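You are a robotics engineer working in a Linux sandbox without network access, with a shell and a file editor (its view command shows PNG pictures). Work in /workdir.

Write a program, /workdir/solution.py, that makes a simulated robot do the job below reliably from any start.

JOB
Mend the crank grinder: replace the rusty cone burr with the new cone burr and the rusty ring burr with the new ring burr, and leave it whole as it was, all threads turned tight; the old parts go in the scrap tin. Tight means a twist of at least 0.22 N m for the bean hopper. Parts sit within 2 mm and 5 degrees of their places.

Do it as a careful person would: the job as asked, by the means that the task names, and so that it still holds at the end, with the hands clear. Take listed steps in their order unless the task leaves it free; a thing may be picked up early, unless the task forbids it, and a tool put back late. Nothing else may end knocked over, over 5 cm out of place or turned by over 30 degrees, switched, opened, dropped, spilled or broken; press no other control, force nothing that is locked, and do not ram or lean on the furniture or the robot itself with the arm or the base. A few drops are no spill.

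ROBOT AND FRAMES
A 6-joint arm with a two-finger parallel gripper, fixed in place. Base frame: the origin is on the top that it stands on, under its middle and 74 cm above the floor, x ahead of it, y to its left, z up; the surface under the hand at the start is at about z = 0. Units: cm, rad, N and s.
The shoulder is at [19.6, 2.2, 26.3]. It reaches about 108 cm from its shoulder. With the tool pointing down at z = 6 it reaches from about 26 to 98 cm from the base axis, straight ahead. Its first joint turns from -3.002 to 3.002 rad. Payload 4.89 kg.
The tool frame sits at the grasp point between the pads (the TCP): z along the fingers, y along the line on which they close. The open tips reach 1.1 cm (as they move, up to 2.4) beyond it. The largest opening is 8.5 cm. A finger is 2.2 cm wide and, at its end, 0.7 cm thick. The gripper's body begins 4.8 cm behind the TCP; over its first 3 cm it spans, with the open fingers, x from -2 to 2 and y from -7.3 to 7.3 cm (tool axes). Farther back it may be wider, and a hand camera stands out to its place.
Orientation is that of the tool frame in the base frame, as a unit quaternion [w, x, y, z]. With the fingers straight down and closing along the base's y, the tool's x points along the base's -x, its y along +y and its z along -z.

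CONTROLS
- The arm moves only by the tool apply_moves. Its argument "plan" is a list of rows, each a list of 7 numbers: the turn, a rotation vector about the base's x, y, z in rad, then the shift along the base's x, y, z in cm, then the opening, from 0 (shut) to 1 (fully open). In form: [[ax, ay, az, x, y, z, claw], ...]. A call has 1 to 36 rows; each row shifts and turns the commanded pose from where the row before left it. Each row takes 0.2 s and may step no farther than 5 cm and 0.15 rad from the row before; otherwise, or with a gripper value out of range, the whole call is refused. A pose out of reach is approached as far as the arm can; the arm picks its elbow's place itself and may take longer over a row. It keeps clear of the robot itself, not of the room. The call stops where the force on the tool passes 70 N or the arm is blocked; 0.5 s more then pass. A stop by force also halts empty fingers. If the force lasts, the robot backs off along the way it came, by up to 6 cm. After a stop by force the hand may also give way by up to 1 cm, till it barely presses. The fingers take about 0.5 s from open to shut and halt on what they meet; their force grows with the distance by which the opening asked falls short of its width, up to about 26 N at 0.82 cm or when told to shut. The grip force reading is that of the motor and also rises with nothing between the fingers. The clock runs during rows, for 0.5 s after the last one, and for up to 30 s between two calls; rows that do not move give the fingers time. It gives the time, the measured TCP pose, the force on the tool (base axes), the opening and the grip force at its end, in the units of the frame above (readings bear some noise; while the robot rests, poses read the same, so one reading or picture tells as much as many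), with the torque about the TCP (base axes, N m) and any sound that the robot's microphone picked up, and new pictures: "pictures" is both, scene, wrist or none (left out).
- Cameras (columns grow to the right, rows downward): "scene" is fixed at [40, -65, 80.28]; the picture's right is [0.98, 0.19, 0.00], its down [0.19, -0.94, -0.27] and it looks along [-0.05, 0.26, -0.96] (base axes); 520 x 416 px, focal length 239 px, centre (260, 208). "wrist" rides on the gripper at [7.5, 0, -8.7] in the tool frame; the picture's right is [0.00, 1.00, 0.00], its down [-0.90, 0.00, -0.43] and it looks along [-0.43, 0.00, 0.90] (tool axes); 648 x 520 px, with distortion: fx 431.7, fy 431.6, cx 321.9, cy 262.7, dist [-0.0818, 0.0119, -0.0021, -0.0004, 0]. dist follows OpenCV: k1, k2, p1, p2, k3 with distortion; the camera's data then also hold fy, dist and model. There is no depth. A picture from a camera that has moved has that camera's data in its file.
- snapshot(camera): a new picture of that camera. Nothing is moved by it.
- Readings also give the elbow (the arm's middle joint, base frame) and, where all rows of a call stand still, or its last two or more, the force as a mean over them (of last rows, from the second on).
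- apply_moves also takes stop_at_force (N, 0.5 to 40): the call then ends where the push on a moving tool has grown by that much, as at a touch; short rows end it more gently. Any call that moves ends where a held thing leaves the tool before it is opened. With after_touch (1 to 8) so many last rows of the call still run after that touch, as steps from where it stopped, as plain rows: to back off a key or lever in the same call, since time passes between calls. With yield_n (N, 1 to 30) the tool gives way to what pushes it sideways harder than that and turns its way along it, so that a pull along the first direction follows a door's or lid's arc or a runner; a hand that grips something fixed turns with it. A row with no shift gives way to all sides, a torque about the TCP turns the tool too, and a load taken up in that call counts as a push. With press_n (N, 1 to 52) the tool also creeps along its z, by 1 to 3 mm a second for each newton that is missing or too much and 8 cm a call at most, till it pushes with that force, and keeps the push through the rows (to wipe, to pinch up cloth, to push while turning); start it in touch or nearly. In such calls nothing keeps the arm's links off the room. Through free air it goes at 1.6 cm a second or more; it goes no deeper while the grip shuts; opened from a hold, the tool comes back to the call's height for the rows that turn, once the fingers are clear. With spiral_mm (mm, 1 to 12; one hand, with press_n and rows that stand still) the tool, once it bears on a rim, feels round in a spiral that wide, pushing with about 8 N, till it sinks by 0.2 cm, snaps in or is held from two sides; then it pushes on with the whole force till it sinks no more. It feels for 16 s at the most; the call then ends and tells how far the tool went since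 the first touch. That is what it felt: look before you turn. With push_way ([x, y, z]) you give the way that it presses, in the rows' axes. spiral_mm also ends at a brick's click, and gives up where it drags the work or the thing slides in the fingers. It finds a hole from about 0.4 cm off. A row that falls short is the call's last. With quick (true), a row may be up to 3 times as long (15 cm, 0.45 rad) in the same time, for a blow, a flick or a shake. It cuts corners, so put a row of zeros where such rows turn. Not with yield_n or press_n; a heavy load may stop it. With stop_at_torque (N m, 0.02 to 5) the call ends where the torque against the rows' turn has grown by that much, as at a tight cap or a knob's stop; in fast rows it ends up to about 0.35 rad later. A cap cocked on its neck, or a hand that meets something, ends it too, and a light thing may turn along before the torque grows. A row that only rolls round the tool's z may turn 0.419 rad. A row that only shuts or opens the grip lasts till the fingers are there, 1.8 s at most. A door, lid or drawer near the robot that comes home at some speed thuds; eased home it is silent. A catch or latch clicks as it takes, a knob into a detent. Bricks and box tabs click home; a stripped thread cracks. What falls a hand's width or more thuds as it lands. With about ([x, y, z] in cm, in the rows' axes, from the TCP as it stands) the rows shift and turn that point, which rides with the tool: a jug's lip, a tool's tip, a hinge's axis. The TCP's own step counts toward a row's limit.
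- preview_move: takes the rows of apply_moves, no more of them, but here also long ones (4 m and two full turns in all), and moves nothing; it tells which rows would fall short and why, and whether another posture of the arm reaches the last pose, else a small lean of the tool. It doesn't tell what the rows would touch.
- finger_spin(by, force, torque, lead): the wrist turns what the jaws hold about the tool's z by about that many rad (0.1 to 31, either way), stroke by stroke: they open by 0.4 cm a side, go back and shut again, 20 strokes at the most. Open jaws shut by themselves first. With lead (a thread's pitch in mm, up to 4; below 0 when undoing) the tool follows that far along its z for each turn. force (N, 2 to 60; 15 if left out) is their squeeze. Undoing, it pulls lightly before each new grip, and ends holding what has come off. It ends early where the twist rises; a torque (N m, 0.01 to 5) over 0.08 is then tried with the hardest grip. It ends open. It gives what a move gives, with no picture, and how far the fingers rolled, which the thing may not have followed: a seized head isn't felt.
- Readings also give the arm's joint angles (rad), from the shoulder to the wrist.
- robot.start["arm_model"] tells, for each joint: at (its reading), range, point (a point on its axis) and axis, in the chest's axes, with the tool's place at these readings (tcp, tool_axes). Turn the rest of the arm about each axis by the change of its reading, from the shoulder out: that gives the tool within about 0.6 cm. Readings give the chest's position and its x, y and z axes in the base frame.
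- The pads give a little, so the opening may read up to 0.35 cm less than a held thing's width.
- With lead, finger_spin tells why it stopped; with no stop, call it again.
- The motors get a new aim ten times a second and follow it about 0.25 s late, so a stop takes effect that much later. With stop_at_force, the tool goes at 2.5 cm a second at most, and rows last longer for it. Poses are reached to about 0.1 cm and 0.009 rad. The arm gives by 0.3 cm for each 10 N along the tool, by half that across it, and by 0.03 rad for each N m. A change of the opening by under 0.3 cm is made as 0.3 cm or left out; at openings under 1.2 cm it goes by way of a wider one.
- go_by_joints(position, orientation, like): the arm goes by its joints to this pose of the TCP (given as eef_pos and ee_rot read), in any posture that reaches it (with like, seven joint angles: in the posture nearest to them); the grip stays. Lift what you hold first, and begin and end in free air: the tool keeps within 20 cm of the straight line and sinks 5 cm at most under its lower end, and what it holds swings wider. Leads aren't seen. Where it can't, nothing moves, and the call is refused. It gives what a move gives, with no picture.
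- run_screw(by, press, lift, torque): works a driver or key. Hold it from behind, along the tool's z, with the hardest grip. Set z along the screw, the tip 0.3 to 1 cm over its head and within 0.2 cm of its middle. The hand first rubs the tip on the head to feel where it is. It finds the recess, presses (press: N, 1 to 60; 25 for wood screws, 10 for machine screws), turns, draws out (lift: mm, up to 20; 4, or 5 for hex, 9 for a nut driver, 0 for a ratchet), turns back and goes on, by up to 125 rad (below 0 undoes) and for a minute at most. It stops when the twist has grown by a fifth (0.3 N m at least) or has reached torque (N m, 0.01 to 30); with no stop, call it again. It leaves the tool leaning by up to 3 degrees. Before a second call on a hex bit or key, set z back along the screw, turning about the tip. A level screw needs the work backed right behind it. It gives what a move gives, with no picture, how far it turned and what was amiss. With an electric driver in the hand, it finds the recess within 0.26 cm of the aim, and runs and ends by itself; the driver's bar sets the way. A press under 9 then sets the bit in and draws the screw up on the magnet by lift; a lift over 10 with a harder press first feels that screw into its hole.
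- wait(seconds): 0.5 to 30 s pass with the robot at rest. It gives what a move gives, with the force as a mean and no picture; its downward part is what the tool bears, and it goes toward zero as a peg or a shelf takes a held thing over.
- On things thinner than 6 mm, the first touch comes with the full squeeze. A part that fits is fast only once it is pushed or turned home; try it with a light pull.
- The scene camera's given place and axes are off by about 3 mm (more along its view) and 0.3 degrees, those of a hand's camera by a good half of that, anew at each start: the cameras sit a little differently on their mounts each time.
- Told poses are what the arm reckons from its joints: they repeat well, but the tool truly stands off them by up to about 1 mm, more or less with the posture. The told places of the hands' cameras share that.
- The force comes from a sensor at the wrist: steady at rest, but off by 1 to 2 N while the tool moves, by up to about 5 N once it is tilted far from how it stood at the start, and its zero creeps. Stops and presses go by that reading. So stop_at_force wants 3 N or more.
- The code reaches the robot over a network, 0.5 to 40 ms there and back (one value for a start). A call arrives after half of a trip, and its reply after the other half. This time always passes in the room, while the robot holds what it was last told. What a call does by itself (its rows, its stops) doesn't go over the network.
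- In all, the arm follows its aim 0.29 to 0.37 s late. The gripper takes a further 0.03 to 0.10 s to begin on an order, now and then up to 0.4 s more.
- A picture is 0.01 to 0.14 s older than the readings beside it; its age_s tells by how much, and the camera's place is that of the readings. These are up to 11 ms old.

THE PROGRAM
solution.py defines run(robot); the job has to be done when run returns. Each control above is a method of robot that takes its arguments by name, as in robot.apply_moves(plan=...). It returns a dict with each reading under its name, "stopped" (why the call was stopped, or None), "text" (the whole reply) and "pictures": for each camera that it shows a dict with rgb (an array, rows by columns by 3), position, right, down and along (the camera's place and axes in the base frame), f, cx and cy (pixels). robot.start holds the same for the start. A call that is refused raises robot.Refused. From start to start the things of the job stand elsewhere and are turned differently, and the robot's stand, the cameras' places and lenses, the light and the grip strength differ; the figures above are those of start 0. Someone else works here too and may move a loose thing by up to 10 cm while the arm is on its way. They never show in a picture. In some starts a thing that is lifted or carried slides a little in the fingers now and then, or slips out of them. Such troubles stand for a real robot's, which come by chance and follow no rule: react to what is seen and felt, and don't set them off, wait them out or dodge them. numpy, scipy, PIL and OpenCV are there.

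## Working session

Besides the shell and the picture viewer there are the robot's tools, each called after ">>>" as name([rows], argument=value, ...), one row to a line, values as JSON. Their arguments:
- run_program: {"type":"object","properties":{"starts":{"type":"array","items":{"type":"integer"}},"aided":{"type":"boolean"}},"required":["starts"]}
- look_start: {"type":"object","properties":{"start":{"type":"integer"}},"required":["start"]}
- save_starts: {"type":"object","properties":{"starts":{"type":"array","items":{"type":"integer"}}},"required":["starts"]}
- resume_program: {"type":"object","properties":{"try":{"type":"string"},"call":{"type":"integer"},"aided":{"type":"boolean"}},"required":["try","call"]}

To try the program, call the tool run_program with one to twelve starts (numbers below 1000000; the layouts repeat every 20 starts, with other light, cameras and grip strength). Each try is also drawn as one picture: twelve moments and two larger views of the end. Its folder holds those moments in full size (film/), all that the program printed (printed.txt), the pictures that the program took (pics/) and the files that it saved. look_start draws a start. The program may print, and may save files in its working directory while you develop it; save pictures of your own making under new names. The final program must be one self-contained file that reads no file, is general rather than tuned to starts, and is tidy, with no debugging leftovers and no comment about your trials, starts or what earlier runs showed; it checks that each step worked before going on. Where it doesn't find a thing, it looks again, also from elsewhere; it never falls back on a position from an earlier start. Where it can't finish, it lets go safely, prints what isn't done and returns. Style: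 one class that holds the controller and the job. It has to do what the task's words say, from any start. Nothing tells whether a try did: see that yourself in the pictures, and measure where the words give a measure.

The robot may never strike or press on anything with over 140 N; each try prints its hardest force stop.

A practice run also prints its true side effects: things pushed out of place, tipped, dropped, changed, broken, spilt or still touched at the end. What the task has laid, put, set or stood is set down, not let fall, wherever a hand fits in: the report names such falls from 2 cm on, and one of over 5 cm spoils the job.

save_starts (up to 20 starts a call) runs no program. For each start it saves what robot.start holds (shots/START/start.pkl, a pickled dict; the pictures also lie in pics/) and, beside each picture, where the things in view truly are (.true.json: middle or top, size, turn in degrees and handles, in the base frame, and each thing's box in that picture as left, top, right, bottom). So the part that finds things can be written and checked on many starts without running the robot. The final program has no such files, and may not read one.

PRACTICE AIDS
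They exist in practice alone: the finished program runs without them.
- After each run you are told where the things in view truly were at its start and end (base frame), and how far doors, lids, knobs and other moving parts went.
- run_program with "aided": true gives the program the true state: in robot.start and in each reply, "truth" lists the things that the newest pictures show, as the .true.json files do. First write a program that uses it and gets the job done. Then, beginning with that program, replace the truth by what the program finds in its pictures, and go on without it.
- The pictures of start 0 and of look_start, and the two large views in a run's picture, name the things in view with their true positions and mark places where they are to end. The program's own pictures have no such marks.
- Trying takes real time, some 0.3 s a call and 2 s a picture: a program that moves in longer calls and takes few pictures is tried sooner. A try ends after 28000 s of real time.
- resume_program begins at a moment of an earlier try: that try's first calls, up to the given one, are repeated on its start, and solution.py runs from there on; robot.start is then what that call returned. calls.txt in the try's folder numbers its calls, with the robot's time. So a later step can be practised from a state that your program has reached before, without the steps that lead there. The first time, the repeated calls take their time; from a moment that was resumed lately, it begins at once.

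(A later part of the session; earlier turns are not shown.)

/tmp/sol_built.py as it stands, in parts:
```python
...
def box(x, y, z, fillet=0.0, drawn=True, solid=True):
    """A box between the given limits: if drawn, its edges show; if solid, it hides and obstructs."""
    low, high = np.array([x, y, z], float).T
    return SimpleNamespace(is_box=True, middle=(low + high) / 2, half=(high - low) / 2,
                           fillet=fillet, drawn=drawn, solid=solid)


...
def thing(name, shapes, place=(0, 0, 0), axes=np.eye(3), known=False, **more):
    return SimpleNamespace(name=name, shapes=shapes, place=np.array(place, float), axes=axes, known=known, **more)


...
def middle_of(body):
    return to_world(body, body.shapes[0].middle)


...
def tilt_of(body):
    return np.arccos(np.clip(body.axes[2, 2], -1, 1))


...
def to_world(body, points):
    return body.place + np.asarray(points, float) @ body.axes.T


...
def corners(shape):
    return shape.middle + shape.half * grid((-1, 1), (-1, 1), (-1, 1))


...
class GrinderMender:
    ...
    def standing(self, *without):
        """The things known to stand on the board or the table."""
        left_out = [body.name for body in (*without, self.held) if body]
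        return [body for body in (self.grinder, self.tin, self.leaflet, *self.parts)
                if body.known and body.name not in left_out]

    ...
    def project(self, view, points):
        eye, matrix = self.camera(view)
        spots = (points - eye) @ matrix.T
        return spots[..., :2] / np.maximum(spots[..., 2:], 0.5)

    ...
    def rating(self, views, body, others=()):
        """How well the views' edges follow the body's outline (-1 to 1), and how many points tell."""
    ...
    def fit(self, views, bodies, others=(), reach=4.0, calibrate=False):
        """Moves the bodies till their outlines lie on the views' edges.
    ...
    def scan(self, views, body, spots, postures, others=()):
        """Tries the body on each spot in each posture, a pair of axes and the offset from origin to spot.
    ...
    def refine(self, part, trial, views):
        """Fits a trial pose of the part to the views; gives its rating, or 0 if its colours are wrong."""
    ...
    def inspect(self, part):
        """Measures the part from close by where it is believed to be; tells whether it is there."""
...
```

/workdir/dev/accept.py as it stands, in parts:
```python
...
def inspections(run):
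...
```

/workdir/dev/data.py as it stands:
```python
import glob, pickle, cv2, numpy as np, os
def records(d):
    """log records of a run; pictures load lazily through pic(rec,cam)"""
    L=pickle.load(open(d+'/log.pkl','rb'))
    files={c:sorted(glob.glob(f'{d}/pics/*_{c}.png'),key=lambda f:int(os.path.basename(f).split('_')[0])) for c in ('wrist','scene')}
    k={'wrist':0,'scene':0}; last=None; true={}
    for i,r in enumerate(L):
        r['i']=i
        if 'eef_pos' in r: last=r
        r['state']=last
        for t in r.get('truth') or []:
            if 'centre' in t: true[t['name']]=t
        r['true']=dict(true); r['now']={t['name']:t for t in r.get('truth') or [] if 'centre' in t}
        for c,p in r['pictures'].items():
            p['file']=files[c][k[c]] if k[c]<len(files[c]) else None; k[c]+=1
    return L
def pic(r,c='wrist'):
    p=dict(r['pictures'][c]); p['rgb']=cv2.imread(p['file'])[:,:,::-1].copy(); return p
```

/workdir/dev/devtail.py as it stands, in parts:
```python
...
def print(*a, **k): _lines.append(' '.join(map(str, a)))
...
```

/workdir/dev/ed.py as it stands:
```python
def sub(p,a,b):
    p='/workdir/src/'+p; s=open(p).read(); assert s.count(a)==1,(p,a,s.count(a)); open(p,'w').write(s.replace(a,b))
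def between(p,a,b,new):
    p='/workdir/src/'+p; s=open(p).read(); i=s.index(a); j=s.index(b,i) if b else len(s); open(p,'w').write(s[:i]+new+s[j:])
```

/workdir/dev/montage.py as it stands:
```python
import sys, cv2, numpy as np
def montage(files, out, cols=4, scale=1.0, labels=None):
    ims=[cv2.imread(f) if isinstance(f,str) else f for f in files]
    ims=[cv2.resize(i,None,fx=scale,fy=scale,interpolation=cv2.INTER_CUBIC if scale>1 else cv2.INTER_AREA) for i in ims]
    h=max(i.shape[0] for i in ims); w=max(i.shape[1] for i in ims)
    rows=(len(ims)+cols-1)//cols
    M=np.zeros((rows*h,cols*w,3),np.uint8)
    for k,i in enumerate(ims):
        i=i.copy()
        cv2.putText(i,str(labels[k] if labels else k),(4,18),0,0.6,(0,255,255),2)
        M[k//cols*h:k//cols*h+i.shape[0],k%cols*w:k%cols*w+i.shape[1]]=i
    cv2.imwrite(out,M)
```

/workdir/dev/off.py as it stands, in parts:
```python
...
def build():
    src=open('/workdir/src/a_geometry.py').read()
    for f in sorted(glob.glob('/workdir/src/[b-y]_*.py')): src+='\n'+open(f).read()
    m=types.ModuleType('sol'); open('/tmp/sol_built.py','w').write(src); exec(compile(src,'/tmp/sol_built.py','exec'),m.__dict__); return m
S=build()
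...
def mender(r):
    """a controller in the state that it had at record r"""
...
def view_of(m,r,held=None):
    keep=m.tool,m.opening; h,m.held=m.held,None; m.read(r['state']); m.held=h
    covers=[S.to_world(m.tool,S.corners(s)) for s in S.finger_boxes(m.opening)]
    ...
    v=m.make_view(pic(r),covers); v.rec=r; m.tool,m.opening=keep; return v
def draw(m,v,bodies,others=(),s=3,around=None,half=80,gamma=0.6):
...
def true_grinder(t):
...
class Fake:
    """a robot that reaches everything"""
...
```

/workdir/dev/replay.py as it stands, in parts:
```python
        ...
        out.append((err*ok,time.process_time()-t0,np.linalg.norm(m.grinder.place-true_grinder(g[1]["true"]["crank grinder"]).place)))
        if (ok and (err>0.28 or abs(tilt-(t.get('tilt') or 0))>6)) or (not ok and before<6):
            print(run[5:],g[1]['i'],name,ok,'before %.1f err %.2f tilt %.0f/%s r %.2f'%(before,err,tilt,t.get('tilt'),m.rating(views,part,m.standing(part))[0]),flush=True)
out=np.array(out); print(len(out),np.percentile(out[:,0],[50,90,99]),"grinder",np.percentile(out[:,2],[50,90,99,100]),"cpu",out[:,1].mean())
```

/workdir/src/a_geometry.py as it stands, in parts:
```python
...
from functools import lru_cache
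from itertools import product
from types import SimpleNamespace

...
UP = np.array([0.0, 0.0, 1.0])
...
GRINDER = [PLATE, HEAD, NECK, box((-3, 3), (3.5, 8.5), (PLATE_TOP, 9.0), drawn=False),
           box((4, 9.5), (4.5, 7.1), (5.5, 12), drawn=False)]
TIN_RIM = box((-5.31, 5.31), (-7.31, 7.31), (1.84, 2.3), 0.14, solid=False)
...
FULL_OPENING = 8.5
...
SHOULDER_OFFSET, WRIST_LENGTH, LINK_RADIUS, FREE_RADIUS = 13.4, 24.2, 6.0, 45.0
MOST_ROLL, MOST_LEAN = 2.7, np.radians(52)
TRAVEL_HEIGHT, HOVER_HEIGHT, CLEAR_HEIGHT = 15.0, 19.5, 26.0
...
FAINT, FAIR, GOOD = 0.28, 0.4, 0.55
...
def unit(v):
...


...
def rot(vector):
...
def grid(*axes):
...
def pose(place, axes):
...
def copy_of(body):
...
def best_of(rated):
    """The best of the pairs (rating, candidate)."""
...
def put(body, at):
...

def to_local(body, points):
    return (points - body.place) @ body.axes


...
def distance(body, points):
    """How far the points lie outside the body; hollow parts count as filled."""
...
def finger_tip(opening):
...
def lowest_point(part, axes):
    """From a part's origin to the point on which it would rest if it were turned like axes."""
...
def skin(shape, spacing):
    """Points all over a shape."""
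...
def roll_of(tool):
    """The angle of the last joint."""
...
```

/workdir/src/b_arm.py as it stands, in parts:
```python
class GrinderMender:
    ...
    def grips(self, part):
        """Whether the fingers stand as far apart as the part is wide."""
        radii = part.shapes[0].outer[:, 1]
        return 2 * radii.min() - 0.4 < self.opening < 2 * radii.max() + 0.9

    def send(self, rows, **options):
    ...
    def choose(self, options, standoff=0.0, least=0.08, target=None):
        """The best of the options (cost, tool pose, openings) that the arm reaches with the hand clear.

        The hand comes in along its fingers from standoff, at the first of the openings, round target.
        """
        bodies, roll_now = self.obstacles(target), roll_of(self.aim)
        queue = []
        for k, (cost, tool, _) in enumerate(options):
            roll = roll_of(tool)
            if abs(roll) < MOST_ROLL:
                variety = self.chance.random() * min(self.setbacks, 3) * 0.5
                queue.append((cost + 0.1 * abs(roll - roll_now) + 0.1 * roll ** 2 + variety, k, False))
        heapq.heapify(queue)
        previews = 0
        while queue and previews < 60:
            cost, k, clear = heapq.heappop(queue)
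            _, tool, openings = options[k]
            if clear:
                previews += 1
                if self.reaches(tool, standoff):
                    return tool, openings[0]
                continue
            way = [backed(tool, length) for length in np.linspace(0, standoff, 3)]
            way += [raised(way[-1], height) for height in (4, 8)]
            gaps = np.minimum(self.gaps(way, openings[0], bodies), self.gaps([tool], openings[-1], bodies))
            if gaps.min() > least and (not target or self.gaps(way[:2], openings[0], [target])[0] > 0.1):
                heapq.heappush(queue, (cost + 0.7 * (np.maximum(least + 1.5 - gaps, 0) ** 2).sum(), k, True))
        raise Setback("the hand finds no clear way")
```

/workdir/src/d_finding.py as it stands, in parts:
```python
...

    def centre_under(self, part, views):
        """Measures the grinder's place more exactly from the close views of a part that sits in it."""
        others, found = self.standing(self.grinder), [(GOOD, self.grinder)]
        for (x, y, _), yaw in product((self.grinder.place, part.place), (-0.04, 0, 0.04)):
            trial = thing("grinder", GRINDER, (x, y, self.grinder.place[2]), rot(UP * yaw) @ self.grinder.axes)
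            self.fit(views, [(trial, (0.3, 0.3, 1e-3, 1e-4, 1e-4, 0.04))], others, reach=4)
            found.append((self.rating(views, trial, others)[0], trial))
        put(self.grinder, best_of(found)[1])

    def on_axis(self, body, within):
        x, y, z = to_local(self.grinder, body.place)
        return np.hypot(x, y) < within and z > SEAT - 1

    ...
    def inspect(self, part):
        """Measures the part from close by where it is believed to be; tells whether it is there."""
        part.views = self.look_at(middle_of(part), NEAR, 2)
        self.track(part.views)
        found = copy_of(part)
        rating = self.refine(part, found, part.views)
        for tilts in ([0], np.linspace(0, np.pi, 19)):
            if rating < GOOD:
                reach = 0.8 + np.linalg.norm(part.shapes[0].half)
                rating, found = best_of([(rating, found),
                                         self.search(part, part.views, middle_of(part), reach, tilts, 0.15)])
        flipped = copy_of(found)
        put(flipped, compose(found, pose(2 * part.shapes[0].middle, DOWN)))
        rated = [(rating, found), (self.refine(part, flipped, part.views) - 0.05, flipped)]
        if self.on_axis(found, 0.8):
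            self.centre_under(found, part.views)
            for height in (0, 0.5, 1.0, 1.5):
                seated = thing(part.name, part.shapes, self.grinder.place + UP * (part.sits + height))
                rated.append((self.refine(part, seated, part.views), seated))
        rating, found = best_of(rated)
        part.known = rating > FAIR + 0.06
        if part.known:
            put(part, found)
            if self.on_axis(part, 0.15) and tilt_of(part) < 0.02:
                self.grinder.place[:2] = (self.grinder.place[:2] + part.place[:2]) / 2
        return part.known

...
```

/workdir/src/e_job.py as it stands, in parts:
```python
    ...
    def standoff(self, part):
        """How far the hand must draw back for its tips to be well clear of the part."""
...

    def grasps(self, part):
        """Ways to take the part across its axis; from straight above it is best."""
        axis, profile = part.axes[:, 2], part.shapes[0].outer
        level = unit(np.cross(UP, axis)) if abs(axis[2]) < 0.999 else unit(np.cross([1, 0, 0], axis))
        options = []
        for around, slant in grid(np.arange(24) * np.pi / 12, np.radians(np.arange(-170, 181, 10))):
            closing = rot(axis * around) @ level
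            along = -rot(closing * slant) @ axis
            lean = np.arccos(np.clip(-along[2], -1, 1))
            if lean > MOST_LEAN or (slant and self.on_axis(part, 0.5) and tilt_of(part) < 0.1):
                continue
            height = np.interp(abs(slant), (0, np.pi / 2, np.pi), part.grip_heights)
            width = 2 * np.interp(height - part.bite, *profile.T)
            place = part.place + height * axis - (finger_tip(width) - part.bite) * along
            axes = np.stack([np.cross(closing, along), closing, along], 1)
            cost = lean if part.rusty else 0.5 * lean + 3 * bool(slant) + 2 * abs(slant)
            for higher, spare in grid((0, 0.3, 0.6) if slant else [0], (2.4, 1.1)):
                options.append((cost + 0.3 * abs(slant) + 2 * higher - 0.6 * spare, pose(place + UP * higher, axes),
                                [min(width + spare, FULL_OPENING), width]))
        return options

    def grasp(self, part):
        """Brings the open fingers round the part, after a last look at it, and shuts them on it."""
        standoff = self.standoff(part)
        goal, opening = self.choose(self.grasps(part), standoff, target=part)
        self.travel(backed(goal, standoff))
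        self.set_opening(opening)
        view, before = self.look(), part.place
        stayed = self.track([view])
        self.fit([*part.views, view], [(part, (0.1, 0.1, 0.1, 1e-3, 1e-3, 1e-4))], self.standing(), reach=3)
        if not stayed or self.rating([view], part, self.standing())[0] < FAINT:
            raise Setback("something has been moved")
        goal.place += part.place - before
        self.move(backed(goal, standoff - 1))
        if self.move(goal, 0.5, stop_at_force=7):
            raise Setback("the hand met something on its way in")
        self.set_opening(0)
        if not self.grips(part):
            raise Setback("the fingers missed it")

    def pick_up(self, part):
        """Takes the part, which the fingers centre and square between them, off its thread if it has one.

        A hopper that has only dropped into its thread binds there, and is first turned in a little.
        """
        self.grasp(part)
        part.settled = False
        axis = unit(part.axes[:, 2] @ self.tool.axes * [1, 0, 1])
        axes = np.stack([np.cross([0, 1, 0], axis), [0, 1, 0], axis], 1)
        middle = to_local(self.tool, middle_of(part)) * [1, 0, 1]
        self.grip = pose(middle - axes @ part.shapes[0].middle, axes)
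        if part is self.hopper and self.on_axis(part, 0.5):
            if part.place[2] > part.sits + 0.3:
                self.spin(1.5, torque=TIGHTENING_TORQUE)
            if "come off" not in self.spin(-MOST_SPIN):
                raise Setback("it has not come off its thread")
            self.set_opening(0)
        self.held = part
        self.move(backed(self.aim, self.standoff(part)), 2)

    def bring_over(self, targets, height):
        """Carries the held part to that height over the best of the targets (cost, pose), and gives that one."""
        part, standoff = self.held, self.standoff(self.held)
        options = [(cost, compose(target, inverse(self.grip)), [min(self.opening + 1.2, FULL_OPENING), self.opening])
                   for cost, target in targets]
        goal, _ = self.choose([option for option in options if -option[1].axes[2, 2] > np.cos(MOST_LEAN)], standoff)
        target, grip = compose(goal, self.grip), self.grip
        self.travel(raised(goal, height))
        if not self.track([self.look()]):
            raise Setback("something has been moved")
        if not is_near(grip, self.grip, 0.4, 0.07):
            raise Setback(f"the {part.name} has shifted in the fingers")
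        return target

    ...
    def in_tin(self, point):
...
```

```bash
cd /workdir && cat /tmp/r3.txt | tail -3; cut -c1-220 runs/033_start51/trace.txt | sed -n '9,32p'; cat > /tmp/t.py <<'E'
from accept import *
ims=[]
for run,i in (('runs/033_start51',74),('runs/033_start51',106)):
    for L,g,after in inspections(run):
        if g[1]['i']!=i: continue
        m=mender(g[1]); name=g[0]['tag'][8:]; part=[p for p in m.parts if p.name==name][0]; t=g[1]['true'][name]
        views=[view_of(m,r) for r in g]; m.look_at=lambda *a: views
        print('belief',part.place,'true',t['centre'],'grinder',m.grinder.place,true_grinder(g[1]['true']['crank grinder']).place)
        m.inspect(part); print('found',part.place,S.tilt_of(part),m.rating(views,part,m.standing(part)),m.grinder.place,m.rating(views,m.grinder,m.standing()))
        tr=S.thing(name,part.shapes,np.array(t['centre'])-[0,0,1.5]); print('true',m.refine(part,tr,views),tr.place, [v.position for v in views])
        for v in views: ims.append(draw(m,v,[part,tr,m.grinder],[],s=3,around=S.middle_of(part),half=100))
montage(ims,'view/a.png',2,0.9)
E
./py /tmp/t.py
```

```text
033_start51 74 rusty ring burr True before 0.3 err 0.49 tilt 0/0 r 0.67
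033_start51 106 rusty ring burr True before 0.4 err 0.37 tilt 0/0 r 0.63
033_start59 399 bean hopper True before 0.2 err 0.34 tilt 179/180 r 0.65
  [27 t52 c1.1] inspect:bean hopper True 0.86 G[-0.   0.  17.7] z 13.75 err [ 0.02 -0.04 -0.05] tilt 0/0 yaw -180.0 | grinder err [ 0.02 -0.03 -0.05] tilt 0/0 yaw -180.0 off [-0.    0.01]
  [37 t186 c0.1] spin: it has come off its thread and is still held [-15.708, -9.442]
  [38 t187 c0.3] pick_up:bean hopper w 5.93 grip [0.01 0.   5.7 ] skew 0.0 lean 1 roll -2.6
  [42 t194 c0.2] measure_grip:bean hopper 0.76 grip [ 0.25 -0.02  6.  ] skew 0.2 err [ 0.06 -0.05  0.08] tilt 0/1 yaw 22.0
  [44 t197 c0.0] lower:bean hopper above 3.64 z 4.75 err [ 0.08 -0.09  3.65] tilt 0/0 yaw 15.0
Trying again to take the hopper off: something is in the way.
Trying again to take the hopper off: it slipped out of the fingers.
  [60 t219 c1.9] search:bean hopper 1 tilts reach 13: 0.84 at G[-18.   12.5   5.1] err [-0.02 -0.09  0.02] tilt 0/0 yaw 22.0
  [67 t230 c0.4] inspect:bean hopper True 0.84 G[-18.   12.5   5.1] z 1.13 err [ 0.01 -0.09  0.03] tilt 0/0 yaw 22.0
  [74 t240 c1.0] inspect:rusty ring True 0.59 G[-0.1 -0.  15.1] z 13.59 err [ 0.39 -0.11 -0.01] tilt 0/0 yaw -178.0 | grinder err [ 0.24 -0.19 -0.05] tilt 0/0 yaw -178.0 off [-0.05  0.02]
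  [83 t252 c0.5] pick_up:rusty ring w 4.33 grip [0.   0.   3.79] skew 0.1 lean 0 roll 0.3
  DROP rusty ring burr at G [-0.1 -0.  21.9]
Trying again to put the rusty ring burr in the tin: it slipped out of the fingers.
  [99 t274 c1.4] search:rusty ring 1 tilts reach 13: 0.55 at G[ 0.6 -0.5 15.1] err [-0.3   0.29  0.05] tilt 3/0 yaw -179.0
  [106 t285 c0.6] inspect:rusty ring True 0.63 G[ 0.5 -0.5 15. ] z 13.48 err [-0.23  0.26 -0.12] tilt 0/0 yaw -179.0 | grinder err [ 0.15 -0.08 -0.05] tilt 0/0 yaw -178.0 off [ 0.42 -0.35]
  [115 t300 c3.6] pick_up:rusty ring w 4.33 grip [-0.01  0.    3.77] skew 0.1 lean 0 roll 0.3
  [120 t306 c0.0] measure_grip:rusty ring 0.77 grip [-0.37  0.02  4.09] skew 0.7 err [-0.01  0.   -0.03] tilt 1/0 yaw 132.0
Trying again to put the rusty ring burr in the tin: the rusty ring burr has shifted in the fingers.
  [125 t310 c0.0] measure_grip:rusty ring 0.77 grip [-0.42  0.06  4.13] skew 0.8 err [-0.01 -0.01 -0.1 ] tilt 0/1 yaw 132.0
  [128 t315 c0.0] lower:rusty ring above 0.06 z 1.46 err [ 0.03 -0.06 -0.04] tilt 0/0 yaw 132.0
  [138 t328 c0.3] inspect:rusty ring True 0.83 G[17.5 -6.   2.9] z 1.45 err [ 0.03 -0.02 -0.05] tilt 0/0 yaw 132.0
  [145 t337 c0.7] inspect:rusty cone True 0.84 G[ 0.2 -0.2 15.3] z 13.61 err [ 0.05 -0.05  0.01] tilt 0/0 yaw -178.0 | grinder err [-0.01 -0.06 -0.05] tilt 0/0 yaw -178.0 off [-0.01 -0.01]
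  DROP rusty cone burr at G [ 0.2 -0.2 19.3]
Trying again to put the rusty cone burr in the tin: it slipped out of the fingers.
belief [ 53.97 -29.51  13.6 ] true [53.7, -29.4, 15.1] grinder [ 54.02 -29.53   0.  ] [ 53.75 -29.3    0.  ]
found [ 53.89 -29.28  14.04] 6.285040589858141e-07 (np.float64(0.6713204329951658), 175) [ 53.99 -29.45   0.  ] (np.float64(0.7261740582092668), 261)
true 0.8280180751618672 [ 53.72 -29.39  13.57] [array([ 46.49, -26.48,  37.74]), array([ 59.79, -23.69,  37.8 ])]
belief [ 53.33 -29.04  13.65] true [53.7, -29.3, 15.1] grinder [ 54.04 -29.49   0.  ] [ 53.75 -29.3    0.  ]
found [ 53.48 -29.03  13.47] 8.454357357325974e-07 (np.float64(0.6267558943045483), 182) [ 54.   -29.43   0.  ] (np.float64(0.6883018638290143), 258)
true 0.8477181714840265 [ 53.7  -29.35  13.51] [array([ 53.48, -20.92,  37.84]), array([ 47.58, -34.74,  37.77])]
```

View /workdir/view/a.png

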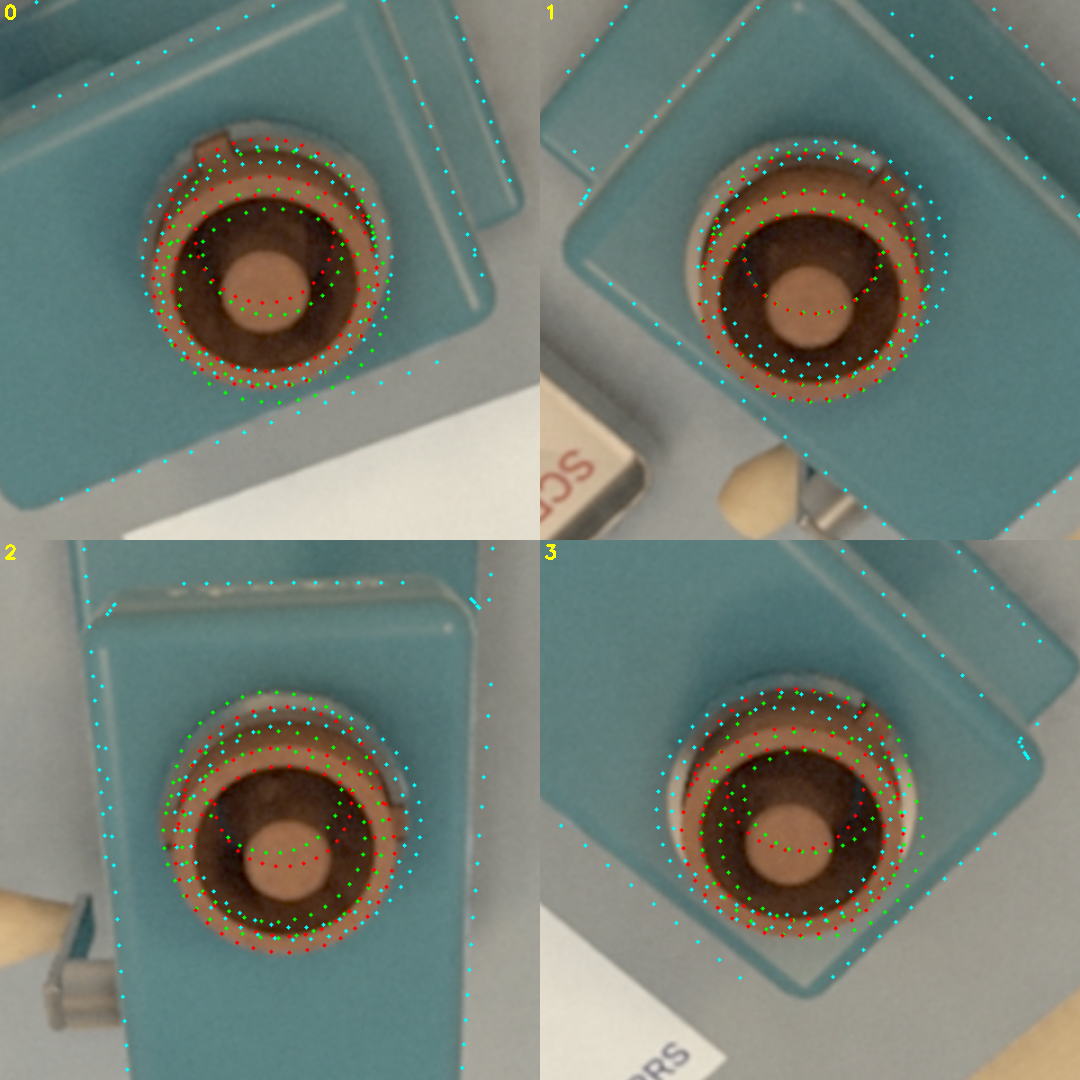

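```bash
cd /workdir && pkill -f replay.py; ./py - <<'E'
from ed import *
between('d_finding.py','    def centre_under(','    def on_axis(','''    def centre_grinder(self, views):
        """Measures the grinder's place more exactly from close views of its neck."""
        grinder, others, steps = self.grinder, self.standing(self.grinder), np.arange(-0.9, 0.9, 0.06)
        turned = [(rot(UP * angle) @ grinder.axes, 0 * UP) for angle in np.arange(-0.12, 0.13, 0.02)]
        trials = [copy_of(grinder), *self.scan(views, grinder, grinder.place + grid(steps, steps, [0]), turned)[:5]]
        for trial in trials:
            self.fit(views, [(trial, (0.3, 0.3, 1e-3, 1e-4, 1e-4, 0.04))], others, reach=3)
        put(grinder, best_of([(GOOD, grinder)] + [(self.rating(views, t, others)[0], t) for t in trials])[1])

''')
sub('d_finding.py','self.centre_under(found, part.views)','self.centre_grinder(part.views)')
sub('a_geometry.py','from itertools import product\n','')
E
grep -n "product" src/*; sed -i 's/if (ok and (err>0.28/if out[-1][2]>0.25 or (ok and (err>0.28/; s/r %.2f.%(before,err,tilt,t.get(.tilt.),m.rating(views,part,m.standing(part))\[0\])/r %.2f grinder %.2f'"'"'%(before,err,tilt,t.get("tilt"),m.rating(views,part,m.standing(part))[0],out[-1][2])/' dev/replay.py
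(timeout 570 ./py dev/replay.py '033' > /tmp/r3.txt 2>&1 &) ; ./py dev/replay.py '01[78]' > /tmp/r1.txt 2>&1;  timeout 560 ./py dev/replay.py '03[2]' > /tmp/r2.txt 2>&1; sleep 60; cat /tmp/r1.txt /tmp/r2.txt /tmp/r3.txt
```

```text
017_start3 59 bean hopper True before 0.1 err 0.03 tilt 0/0 r 0.86 grinder 0.68
268 [0.1  0.16 0.2 ] grinder [0.08 0.16 0.2  0.68] cpu 0.6472954782350739
146 [0.12 0.16 0.19] grinder [0.09 0.14 0.17 0.18] cpu 0.6741727291643835
033_start40 86 bean hopper True before 0.1 err 0.07 tilt 89/90 r 0.69 grinder 0.30
033_start40 113 bean hopper True before 0.1 err 0.13 tilt 89/90 r 0.68 grinder 0.30
033_start40 139 bean hopper True before 0.1 err 0.07 tilt 89/90 r 0.66 grinder 0.30
033_start40 186 bean hopper True before 0.0 err 0.08 tilt 0/0 r 0.84 grinder 0.30
033_start44 379 rusty cone burr True before 0.1 err 0.27 tilt 122/101 r 0.52 grinder 0.06
033_start44 388 rusty cone burr True before 0.6 err 0.45 tilt 125/101 r 0.57 grinder 0.06
033_start44 397 rusty cone burr True before 0.3 err 0.11 tilt 121/101 r 0.65 grinder 0.06
033_start44 405 rusty cone burr True before 0.1 err 0.12 tilt 109/101 r 0.68 grinder 0.06
033_start51 67 bean hopper True before 0.1 err 0.10 tilt 0/0 r 0.86 grinder 0.36
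033_start59 399 bean hopper True before 0.2 err 0.34 tilt 179/180 r 0.65 grinder 0.05
```

```bash
cd /workdir && ./py - <<'E'
from off import *
L=records('runs/033_start44')
t=[r for r in L if 'grinder crank' in r['true']][-1]
print(t['true']['grinder crank']); print(t['true']['crank grinder']); print(t['true']['scrap tin'])
for n in ('new ring burr','new cone burr','bean hopper'): print(L[30]['true'][n])
ims=[]
for i in (363,414):
    k=[r for r in L[:i+1] if 'wrist' in r['pictures']][-2:]
    m=mender(L[i+1])
    b=S.thing('c',[S.box((4.1,6.5),(4.8,6.8),(5.8,12)),S.box((6,9.6),(4.6,7.0),(5.0,7.4)),S.box((-3, 3), (3.5, 8.5), (3, 9.0))],m.grinder.place,m.grinder.axes)
    for r in k:
        v=view_of(m,r); im=draw(m,v,[],[],s=2)
        for sh,col in zip(b.shapes,((0,255,0),(0,0,255),(255,255,0))):
            C=S.to_world(b,S.corners(sh)); P=np.int32((m.project(v,C)+0.5)*2)
            for a in range(8):
                for c in (1,2,4):
                    if not a&c: cv2.line(im,tuple(map(int,P[a])),tuple(map(int,P[a|c])),col,1)
        c=np.int32(np.clip(m.project(v,S.to_world(b,[6,6,8])),130,v.size-130))*2; ims.append(im[c[1]-260:c[1]+260,c[0]-260:c[0]+260])
montage(ims,'view/a.png',2,1)
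E
```

```text
{'name': 'grinder crank', 'centre': [69.5, -19.7, 8.1], 'handles': [[70.4, -20.6, 6.7]], 'moves': 'turns', 'axis': [0.7, -0.71, 0.0], 'pivot': [67.5, -17.6, 11.1], 'now': 0.0, 'shut_open': [0.0, 360.0]}
{'name': 'crank grinder', 'centre': [61.5, -17.7, 8.3], 'size': [12.0, 16.0, 14.3], 'yaw': -45.0, 'tilt': 0, 'foot_top_z': [1.1, 15.4]}
{'name': 'scrap tin', 'centre': [70.9, -33.4, 2.2], 'size': [11.0, 15.0, 2.2], 'yaw': -46.0, 'tilt': 0, 'foot_top_z': [1.1, 3.3]}
{'name': 'new ring burr', 'centre': [56.9, -2.7, 2.6], 'size': [5.1, 4.3, 3.0], 'yaw': 167.0, 'tilt': 0, 'foot_top_z': [1.1, 4.1]}
{'name': 'new cone burr', 'centre': [48.5, -23.1, 2.8], 'size': [2.8, 2.8, 3.4], 'yaw': -85.0, 'tilt': 0, 'foot_top_z': [1.1, 4.5]}
{'name': 'bean hopper', 'centre': [60.5, -18.7, 17.8], 'size': [5.9, 5.9, 8.0], 'yaw': -45.0, 'tilt': 0, 'foot_top_z': [13.8, 21.8]}
```

View /workdir/view/a.png

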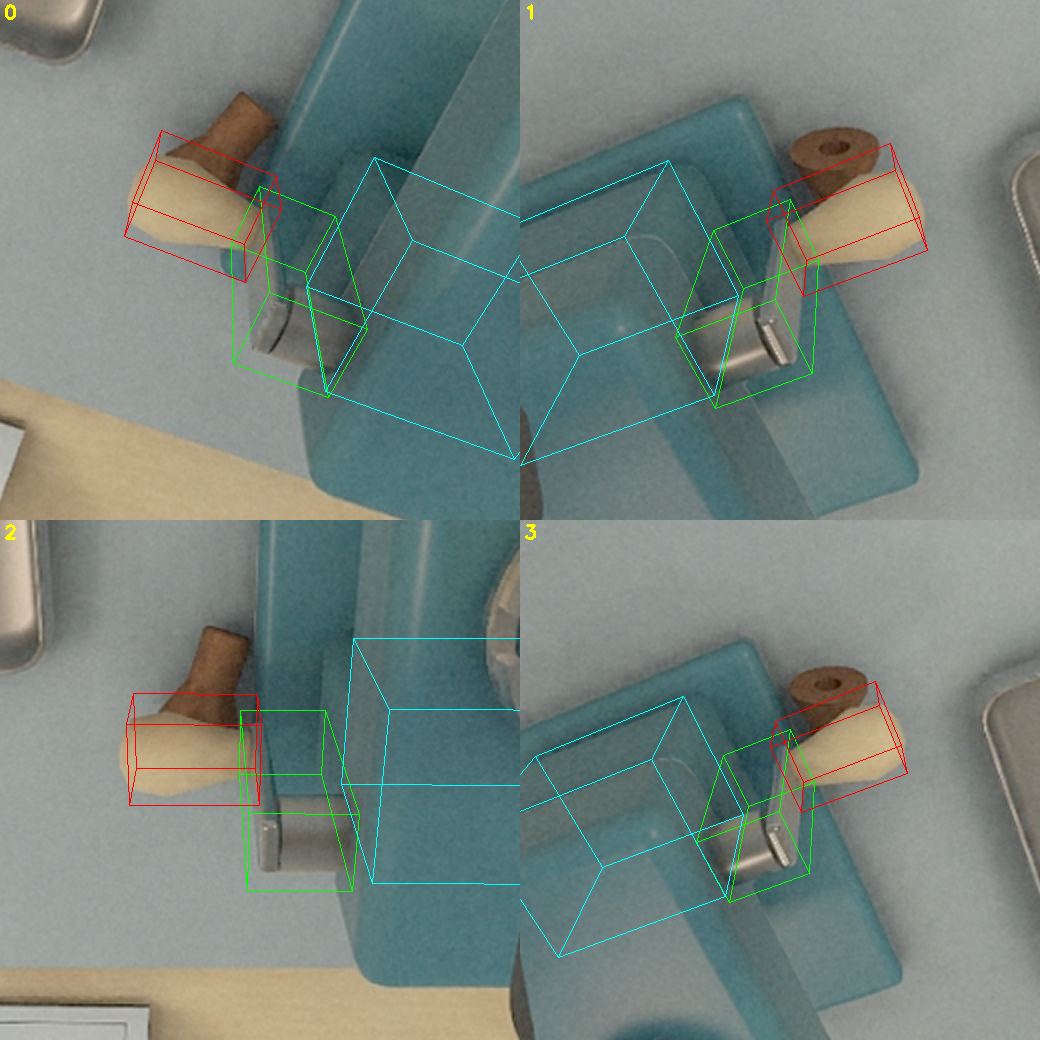

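```bash
cd /workdir && ./py - <<'E'
from ed import *
sub('a_geometry.py','''           box((4, 9.5), (4.5, 7.1), (5.5, 12), drawn=False)]''','''           box((4, 6.5), (4.7, 6.9), (5.5, 12), drawn=False), box((6, 9.6), (4.6, 7.0), (5.4, 7.9), drawn=False)]''')
sub('a_geometry.py','MOST_ROLL, MOST_LEAN = 2.7, np.radians(52)','MOST_ROLL, EASY_LEAN, MOST_LEAN = 2.7, np.radians(52), np.radians(72)')
between('e_job.py','    def grasps(','    def grasp(','''    def holds(self, part):
        """How the fingers can hold the part: across its axis, best from above, or if need be by its two ends.

        Each hold is a cost, the fingers' closing line and direction, the place of their tips, and the width.
        """
        axis, shape = part.axes[:, 2], part.shapes[0]
        level = unit(np.cross(UP if abs(axis[2]) < 0.999 else [1, 0, 0], axis))
        seated = self.on_axis(part, 0.5) and tilt_of(part) < 0.1
        for around in np.arange(24) * np.pi / 12:
            across = rot(axis * around) @ level
            for slant in [0] if seated else np.radians(np.arange(-170, 181, 10)):
                along = -rot(across * slant) @ axis
                height = np.interp(abs(slant), (0, np.pi / 2, np.pi), part.grip_heights)
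                cost = 0.3 * abs(slant) + (0 if part.rusty else 3 * bool(slant) + 2 * abs(slant))
                width = 2 * np.interp(height - part.bite, *shape.outer.T)
                for higher in (0, 0.3, 0.6) if slant else [0]:
                    tips = part.place + height * axis + part.bite * along + higher * UP
                    yield cost + 2 * higher, across, along, tips, width
            for way, past in grid((-1, 1), (0.4, 0)) if part is not self.hopper else ():
                yield 16 - past, way * axis, across, middle_of(part) + past * across, 2 * shape.half[2]

    def grasps(self, part):
        options = []
        for cost, closing, along, tips, width in self.holds(part):
            tool = pose(tips - finger_tip(width) * along, np.stack([np.cross(closing, along), closing, along], 1))
            cost += (1.0 if part.rusty else 0.5) * lean_of(tool)
            options += [(cost - 0.6 * spare, tool, [min(width + spare, FULL_OPENING), width]) for spare in (2.4, 1.1)]
        return options

''')
sub('a_geometry.py','''def to_local(body, points):''','''def lean_of(tool):
    return np.pi - tilt_of(tool)


def to_local(body, points):''')
sub('b_arm.py','''            roll = roll_of(tool)
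            if abs(roll) < MOST_ROLL:
                variety = self.chance.random() * min(self.setbacks, 3) * 0.5
                queue.append((cost + 0.1 * abs(roll - roll_now) + 0.1 * roll ** 2 + variety, k, False))
''','''            if lean_of(tool) < MOST_LEAN and abs(roll := roll_of(tool)) < MOST_ROLL:
                strain = 0.1 * abs(roll - roll_now) + 0.1 * roll ** 2 + 25 * (lean_of(tool) > EASY_LEAN)
                variety = self.chance.random() * min(self.setbacks, 3) * 0.5
                queue.append((cost + strain + variety, k, False))
''')
sub('e_job.py','''self.choose([option for option in options if -option[1].axes[2, 2] > np.cos(MOST_LEAN)], standoff)''','''self.choose(options, standoff)''')
sub('e_job.py','''        axis = unit(part.axes[:, 2] @ self.tool.axes * [1, 0, 1])
        axes = np.stack([np.cross([0, 1, 0], axis), [0, 1, 0], axis], 1)
''','''        axis = part.axes[:, 2] @ self.tool.axes
        if abs(axis[1]) < 0.7:
            axis, sideways = unit(axis * [1, 0, 1]), np.array([0, 1, 0])
        else:
            axis, sideways = np.sign(axis[1]) * np.array([0, 1, 0]), np.array([1, 0, 0])
        axes = np.stack([np.cross(sideways, axis), sideways, axis], 1)
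''')
sub('b_arm.py','''        """Whether the fingers stand as far apart as the part is wide."""
        radii = part.shapes[0].outer[:, 1]
        return 2 * radii.min() - 0.4 < self.opening < 2 * radii.max() + 0.9
''','''        """Whether the fingers stand as far apart as the part is wide or long."""
        heights, radii = part.shapes[0].outer.T
        return 2 * min(*radii, heights[-1] / 2) - 0.4 < self.opening < 2 * radii.max() + 0.9
''')
E
cat > dev/tight.py <<'E'
"""share of random resting poses near the grinder that have a clear grasp"""
from off import *
import sys,time
L=records('runs/032_start20'); base=L[30]
rng=np.random.default_rng(int(sys.argv[1])); res=[]
for n in range(int(sys.argv[2])):
    m=mender(base); m.robot=Fake(); m.aim=m.tool
    for p in m.parts: p.known=False
    part=[m.old_cone,m.old_ring,m.hopper][n%3]
    tilt=rng.choice([0,part.lying,np.pi],p=[0.2,0.7,0.1]); axes=S.rot([0,0,rng.uniform(0,7)])@S.rot([0,tilt,0])
    obst=[m.grinder,S.thing('w',S.TIN_WALLS,m.tin.place,m.tin.axes)]; sk=S.skin(part.shapes[0],0.4)
    def place(g):
        top=3.0 if abs(g[0])<5.5 and -6<g[1]<9 else 1.5 if m.in_tin(S.to_world(m.grinder,[*g,1])) else 1.1
        S.put(part,S.pose(S.to_world(m.grinder,[*g,top+0.01])-S.lowest_point(part,axes),axes))
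        return min(S.distance(b,S.to_world(part,sk)).min() for b in obst)>=0, top
    while True:
        g=rng.uniform([-12,-12],[22,14]); ok,top=place(g)
        if ok: break
    d=S.rot([0,0,rng.uniform(0,7)])[:2,0]*0.1
    for k in range(80):
        ok,t2=place(g+d)
        if not ok or t2!=top: break
        g=g+d
    place(g); part.known=True; t0=time.time()
    try:
        tool,op=m.choose(m.grasps(part),m.standoff(part),target=part)
        how=('ends' if abs(tool.axes[:,1]@part.axes[:,2])>0.7 else 'across')+(' steep' if S.lean_of(tool)>S.EASY_LEAN else '')
    except S.Setback: how='NONE'
    res.append((part.name,how))
    if how=='NONE': print(part.name,'tilt %.0f'%np.degrees(tilt),'G',S.to_local(m.grinder,S.middle_of(part)),'axis',part.axes[:,2]@m.grinder.axes,'%.1fs'%(time.time()-t0),flush=True)
import collections; print(sorted(collections.Counter(res).items()))
E
(./py dev/tight.py 1 90 > /tmp/r1.txt 2>&1 &); time ./py dev/tight.py 2 90; sleep 20; cat /tmp/r1.txt
```

```text
bean hopper tilt 90 G [26.25 16.24  4.07] axis [-0.94  0.35  0.  ] 8.0s
rusty cone burr tilt 100 G [10.72 18.9   2.18] axis [ 0.43 -0.88 -0.18] 12.1s
rusty cone burr tilt 100 G [19.97 -8.49  2.58] axis [ 0.58 -0.8  -0.18] 11.5s
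rusty cone burr tilt 0 G [10.22 19.2   2.81] axis [0. 0. 1.] 13.4s
bean hopper tilt 0 G [28.08 17.78  5.11] axis [0. 0. 1.] 11.4s
rusty ring burr tilt 0 G [0.7  1.33 4.51] axis [0. 0. 1.] 11.5s
bean hopper tilt 90 G [10.47  9.53  4.07] axis [-0.79  0.61  0.  ] 8.9s
rusty cone burr tilt 100 G [20.92  5.64  2.18] axis [-0.95 -0.26 -0.18] 8.6s
bean hopper tilt 0 G [19.14 18.38  5.11] axis [0. 0. 1.] 11.1s
bean hopper tilt 90 G [ 5.5  -4.44  5.97] axis [-0.76 -0.65  0.  ] 8.7s
rusty cone burr tilt 100 G [13.7  -4.18  2.58] axis [-0.43  0.89 -0.18] 12.4s
rusty cone burr tilt 180 G [6.84 6.82 2.81] axis [-0. -0. -1.] 13.6s
rusty ring burr tilt 90 G [23.87 16.82  3.26] axis [ 0.74 -0.67 -0.  ] 10.2s
[(('bean hopper', 'NONE'), 5), (('bean hopper', 'across'), 24), (('bean hopper', 'across steep'), 1), (('rusty cone burr', 'NONE'), 6), (('rusty cone burr', 'across'), 19), (('rusty cone burr', 'across steep'), 1), (('rusty cone burr', 'ends'), 4), (('rusty ring burr', 'NONE'), 2), (('rusty ring burr', 'across'), 28)]
bean hopper tilt 90 G [-1.22  0.44  5.97] axis [ 1.    0.02 -0.  ] 6.4s
rusty cone burr tilt 100 G [-1.28  1.69  4.08] axis [-0.59  0.79 -0.18] 11.2s
rusty ring burr tilt 90 G [5.48 1.03 5.16] axis [ 0.22 -0.98  0.  ] 10.6s
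bean hopper tilt 90 G [17.98 17.19  4.07] axis [-0.88  0.47  0.  ] 9.3s
bean hopper tilt 90 G [-5.46 -3.12  5.97] axis [ 0.72 -0.7  -0.  ] 8.4s
bean hopper tilt 90 G [19.39 18.25  4.07] axis [-0.17  0.99 -0.  ] 9.5s
bean hopper tilt 90 G [13.62 18.82  4.07] axis [ 1.    0.01 -0.  ] 7.8s
bean hopper tilt 90 G [ 3.6  -1.11  5.97] axis [ 0.74  0.67 -0.  ] 9.3s
[(('bean hopper', 'NONE'), 6), (('bean hopper', 'across'), 24), (('rusty cone burr', 'NONE'), 1), (('rusty cone burr', 'across'), 24), (('rusty cone burr', 'across steep'), 2), (('rusty cone burr', 'ends'), 3), (('rusty ring burr', 'NONE'), 1), (('rusty ring burr', 'across'), 28), (('rusty ring burr', 'ends'), 1)]
real	4m59.987s
user	4m58.449s
sys	0m0.076s
```

```bash
cd /workdir; ls; ls runs | tail -5; wc -l src/*.py; cat build.sh
```

```text
__pycache__
build.sh
dev
montage.py
pics
py
runs
shots
solution.py
src
src_033
start0
view
034_start0
034_start3
034_start54
035_start58
036_start58
  359 src/a_geometry.py
  159 src/b_arm.py
  202 src/c_vision.py
  241 src/d_finding.py
  303 src/e_job.py
 1264 total
#!/bin/bash
# ./build.sh final | dev [extra.py]
cd /workdir
cat src/a_*.py > /tmp/final.py; echo >> /tmp/final.py; cat src/[b-y]_*.py >> /tmp/final.py
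if [ "$1" = final ]; then cp /tmp/final.py solution.py; else cat /tmp/final.py dev/logwrap.py dev/devtail.py $2 > solution.py; fi
python3 -m py_compile solution.py && wc -l /tmp/final.py
```

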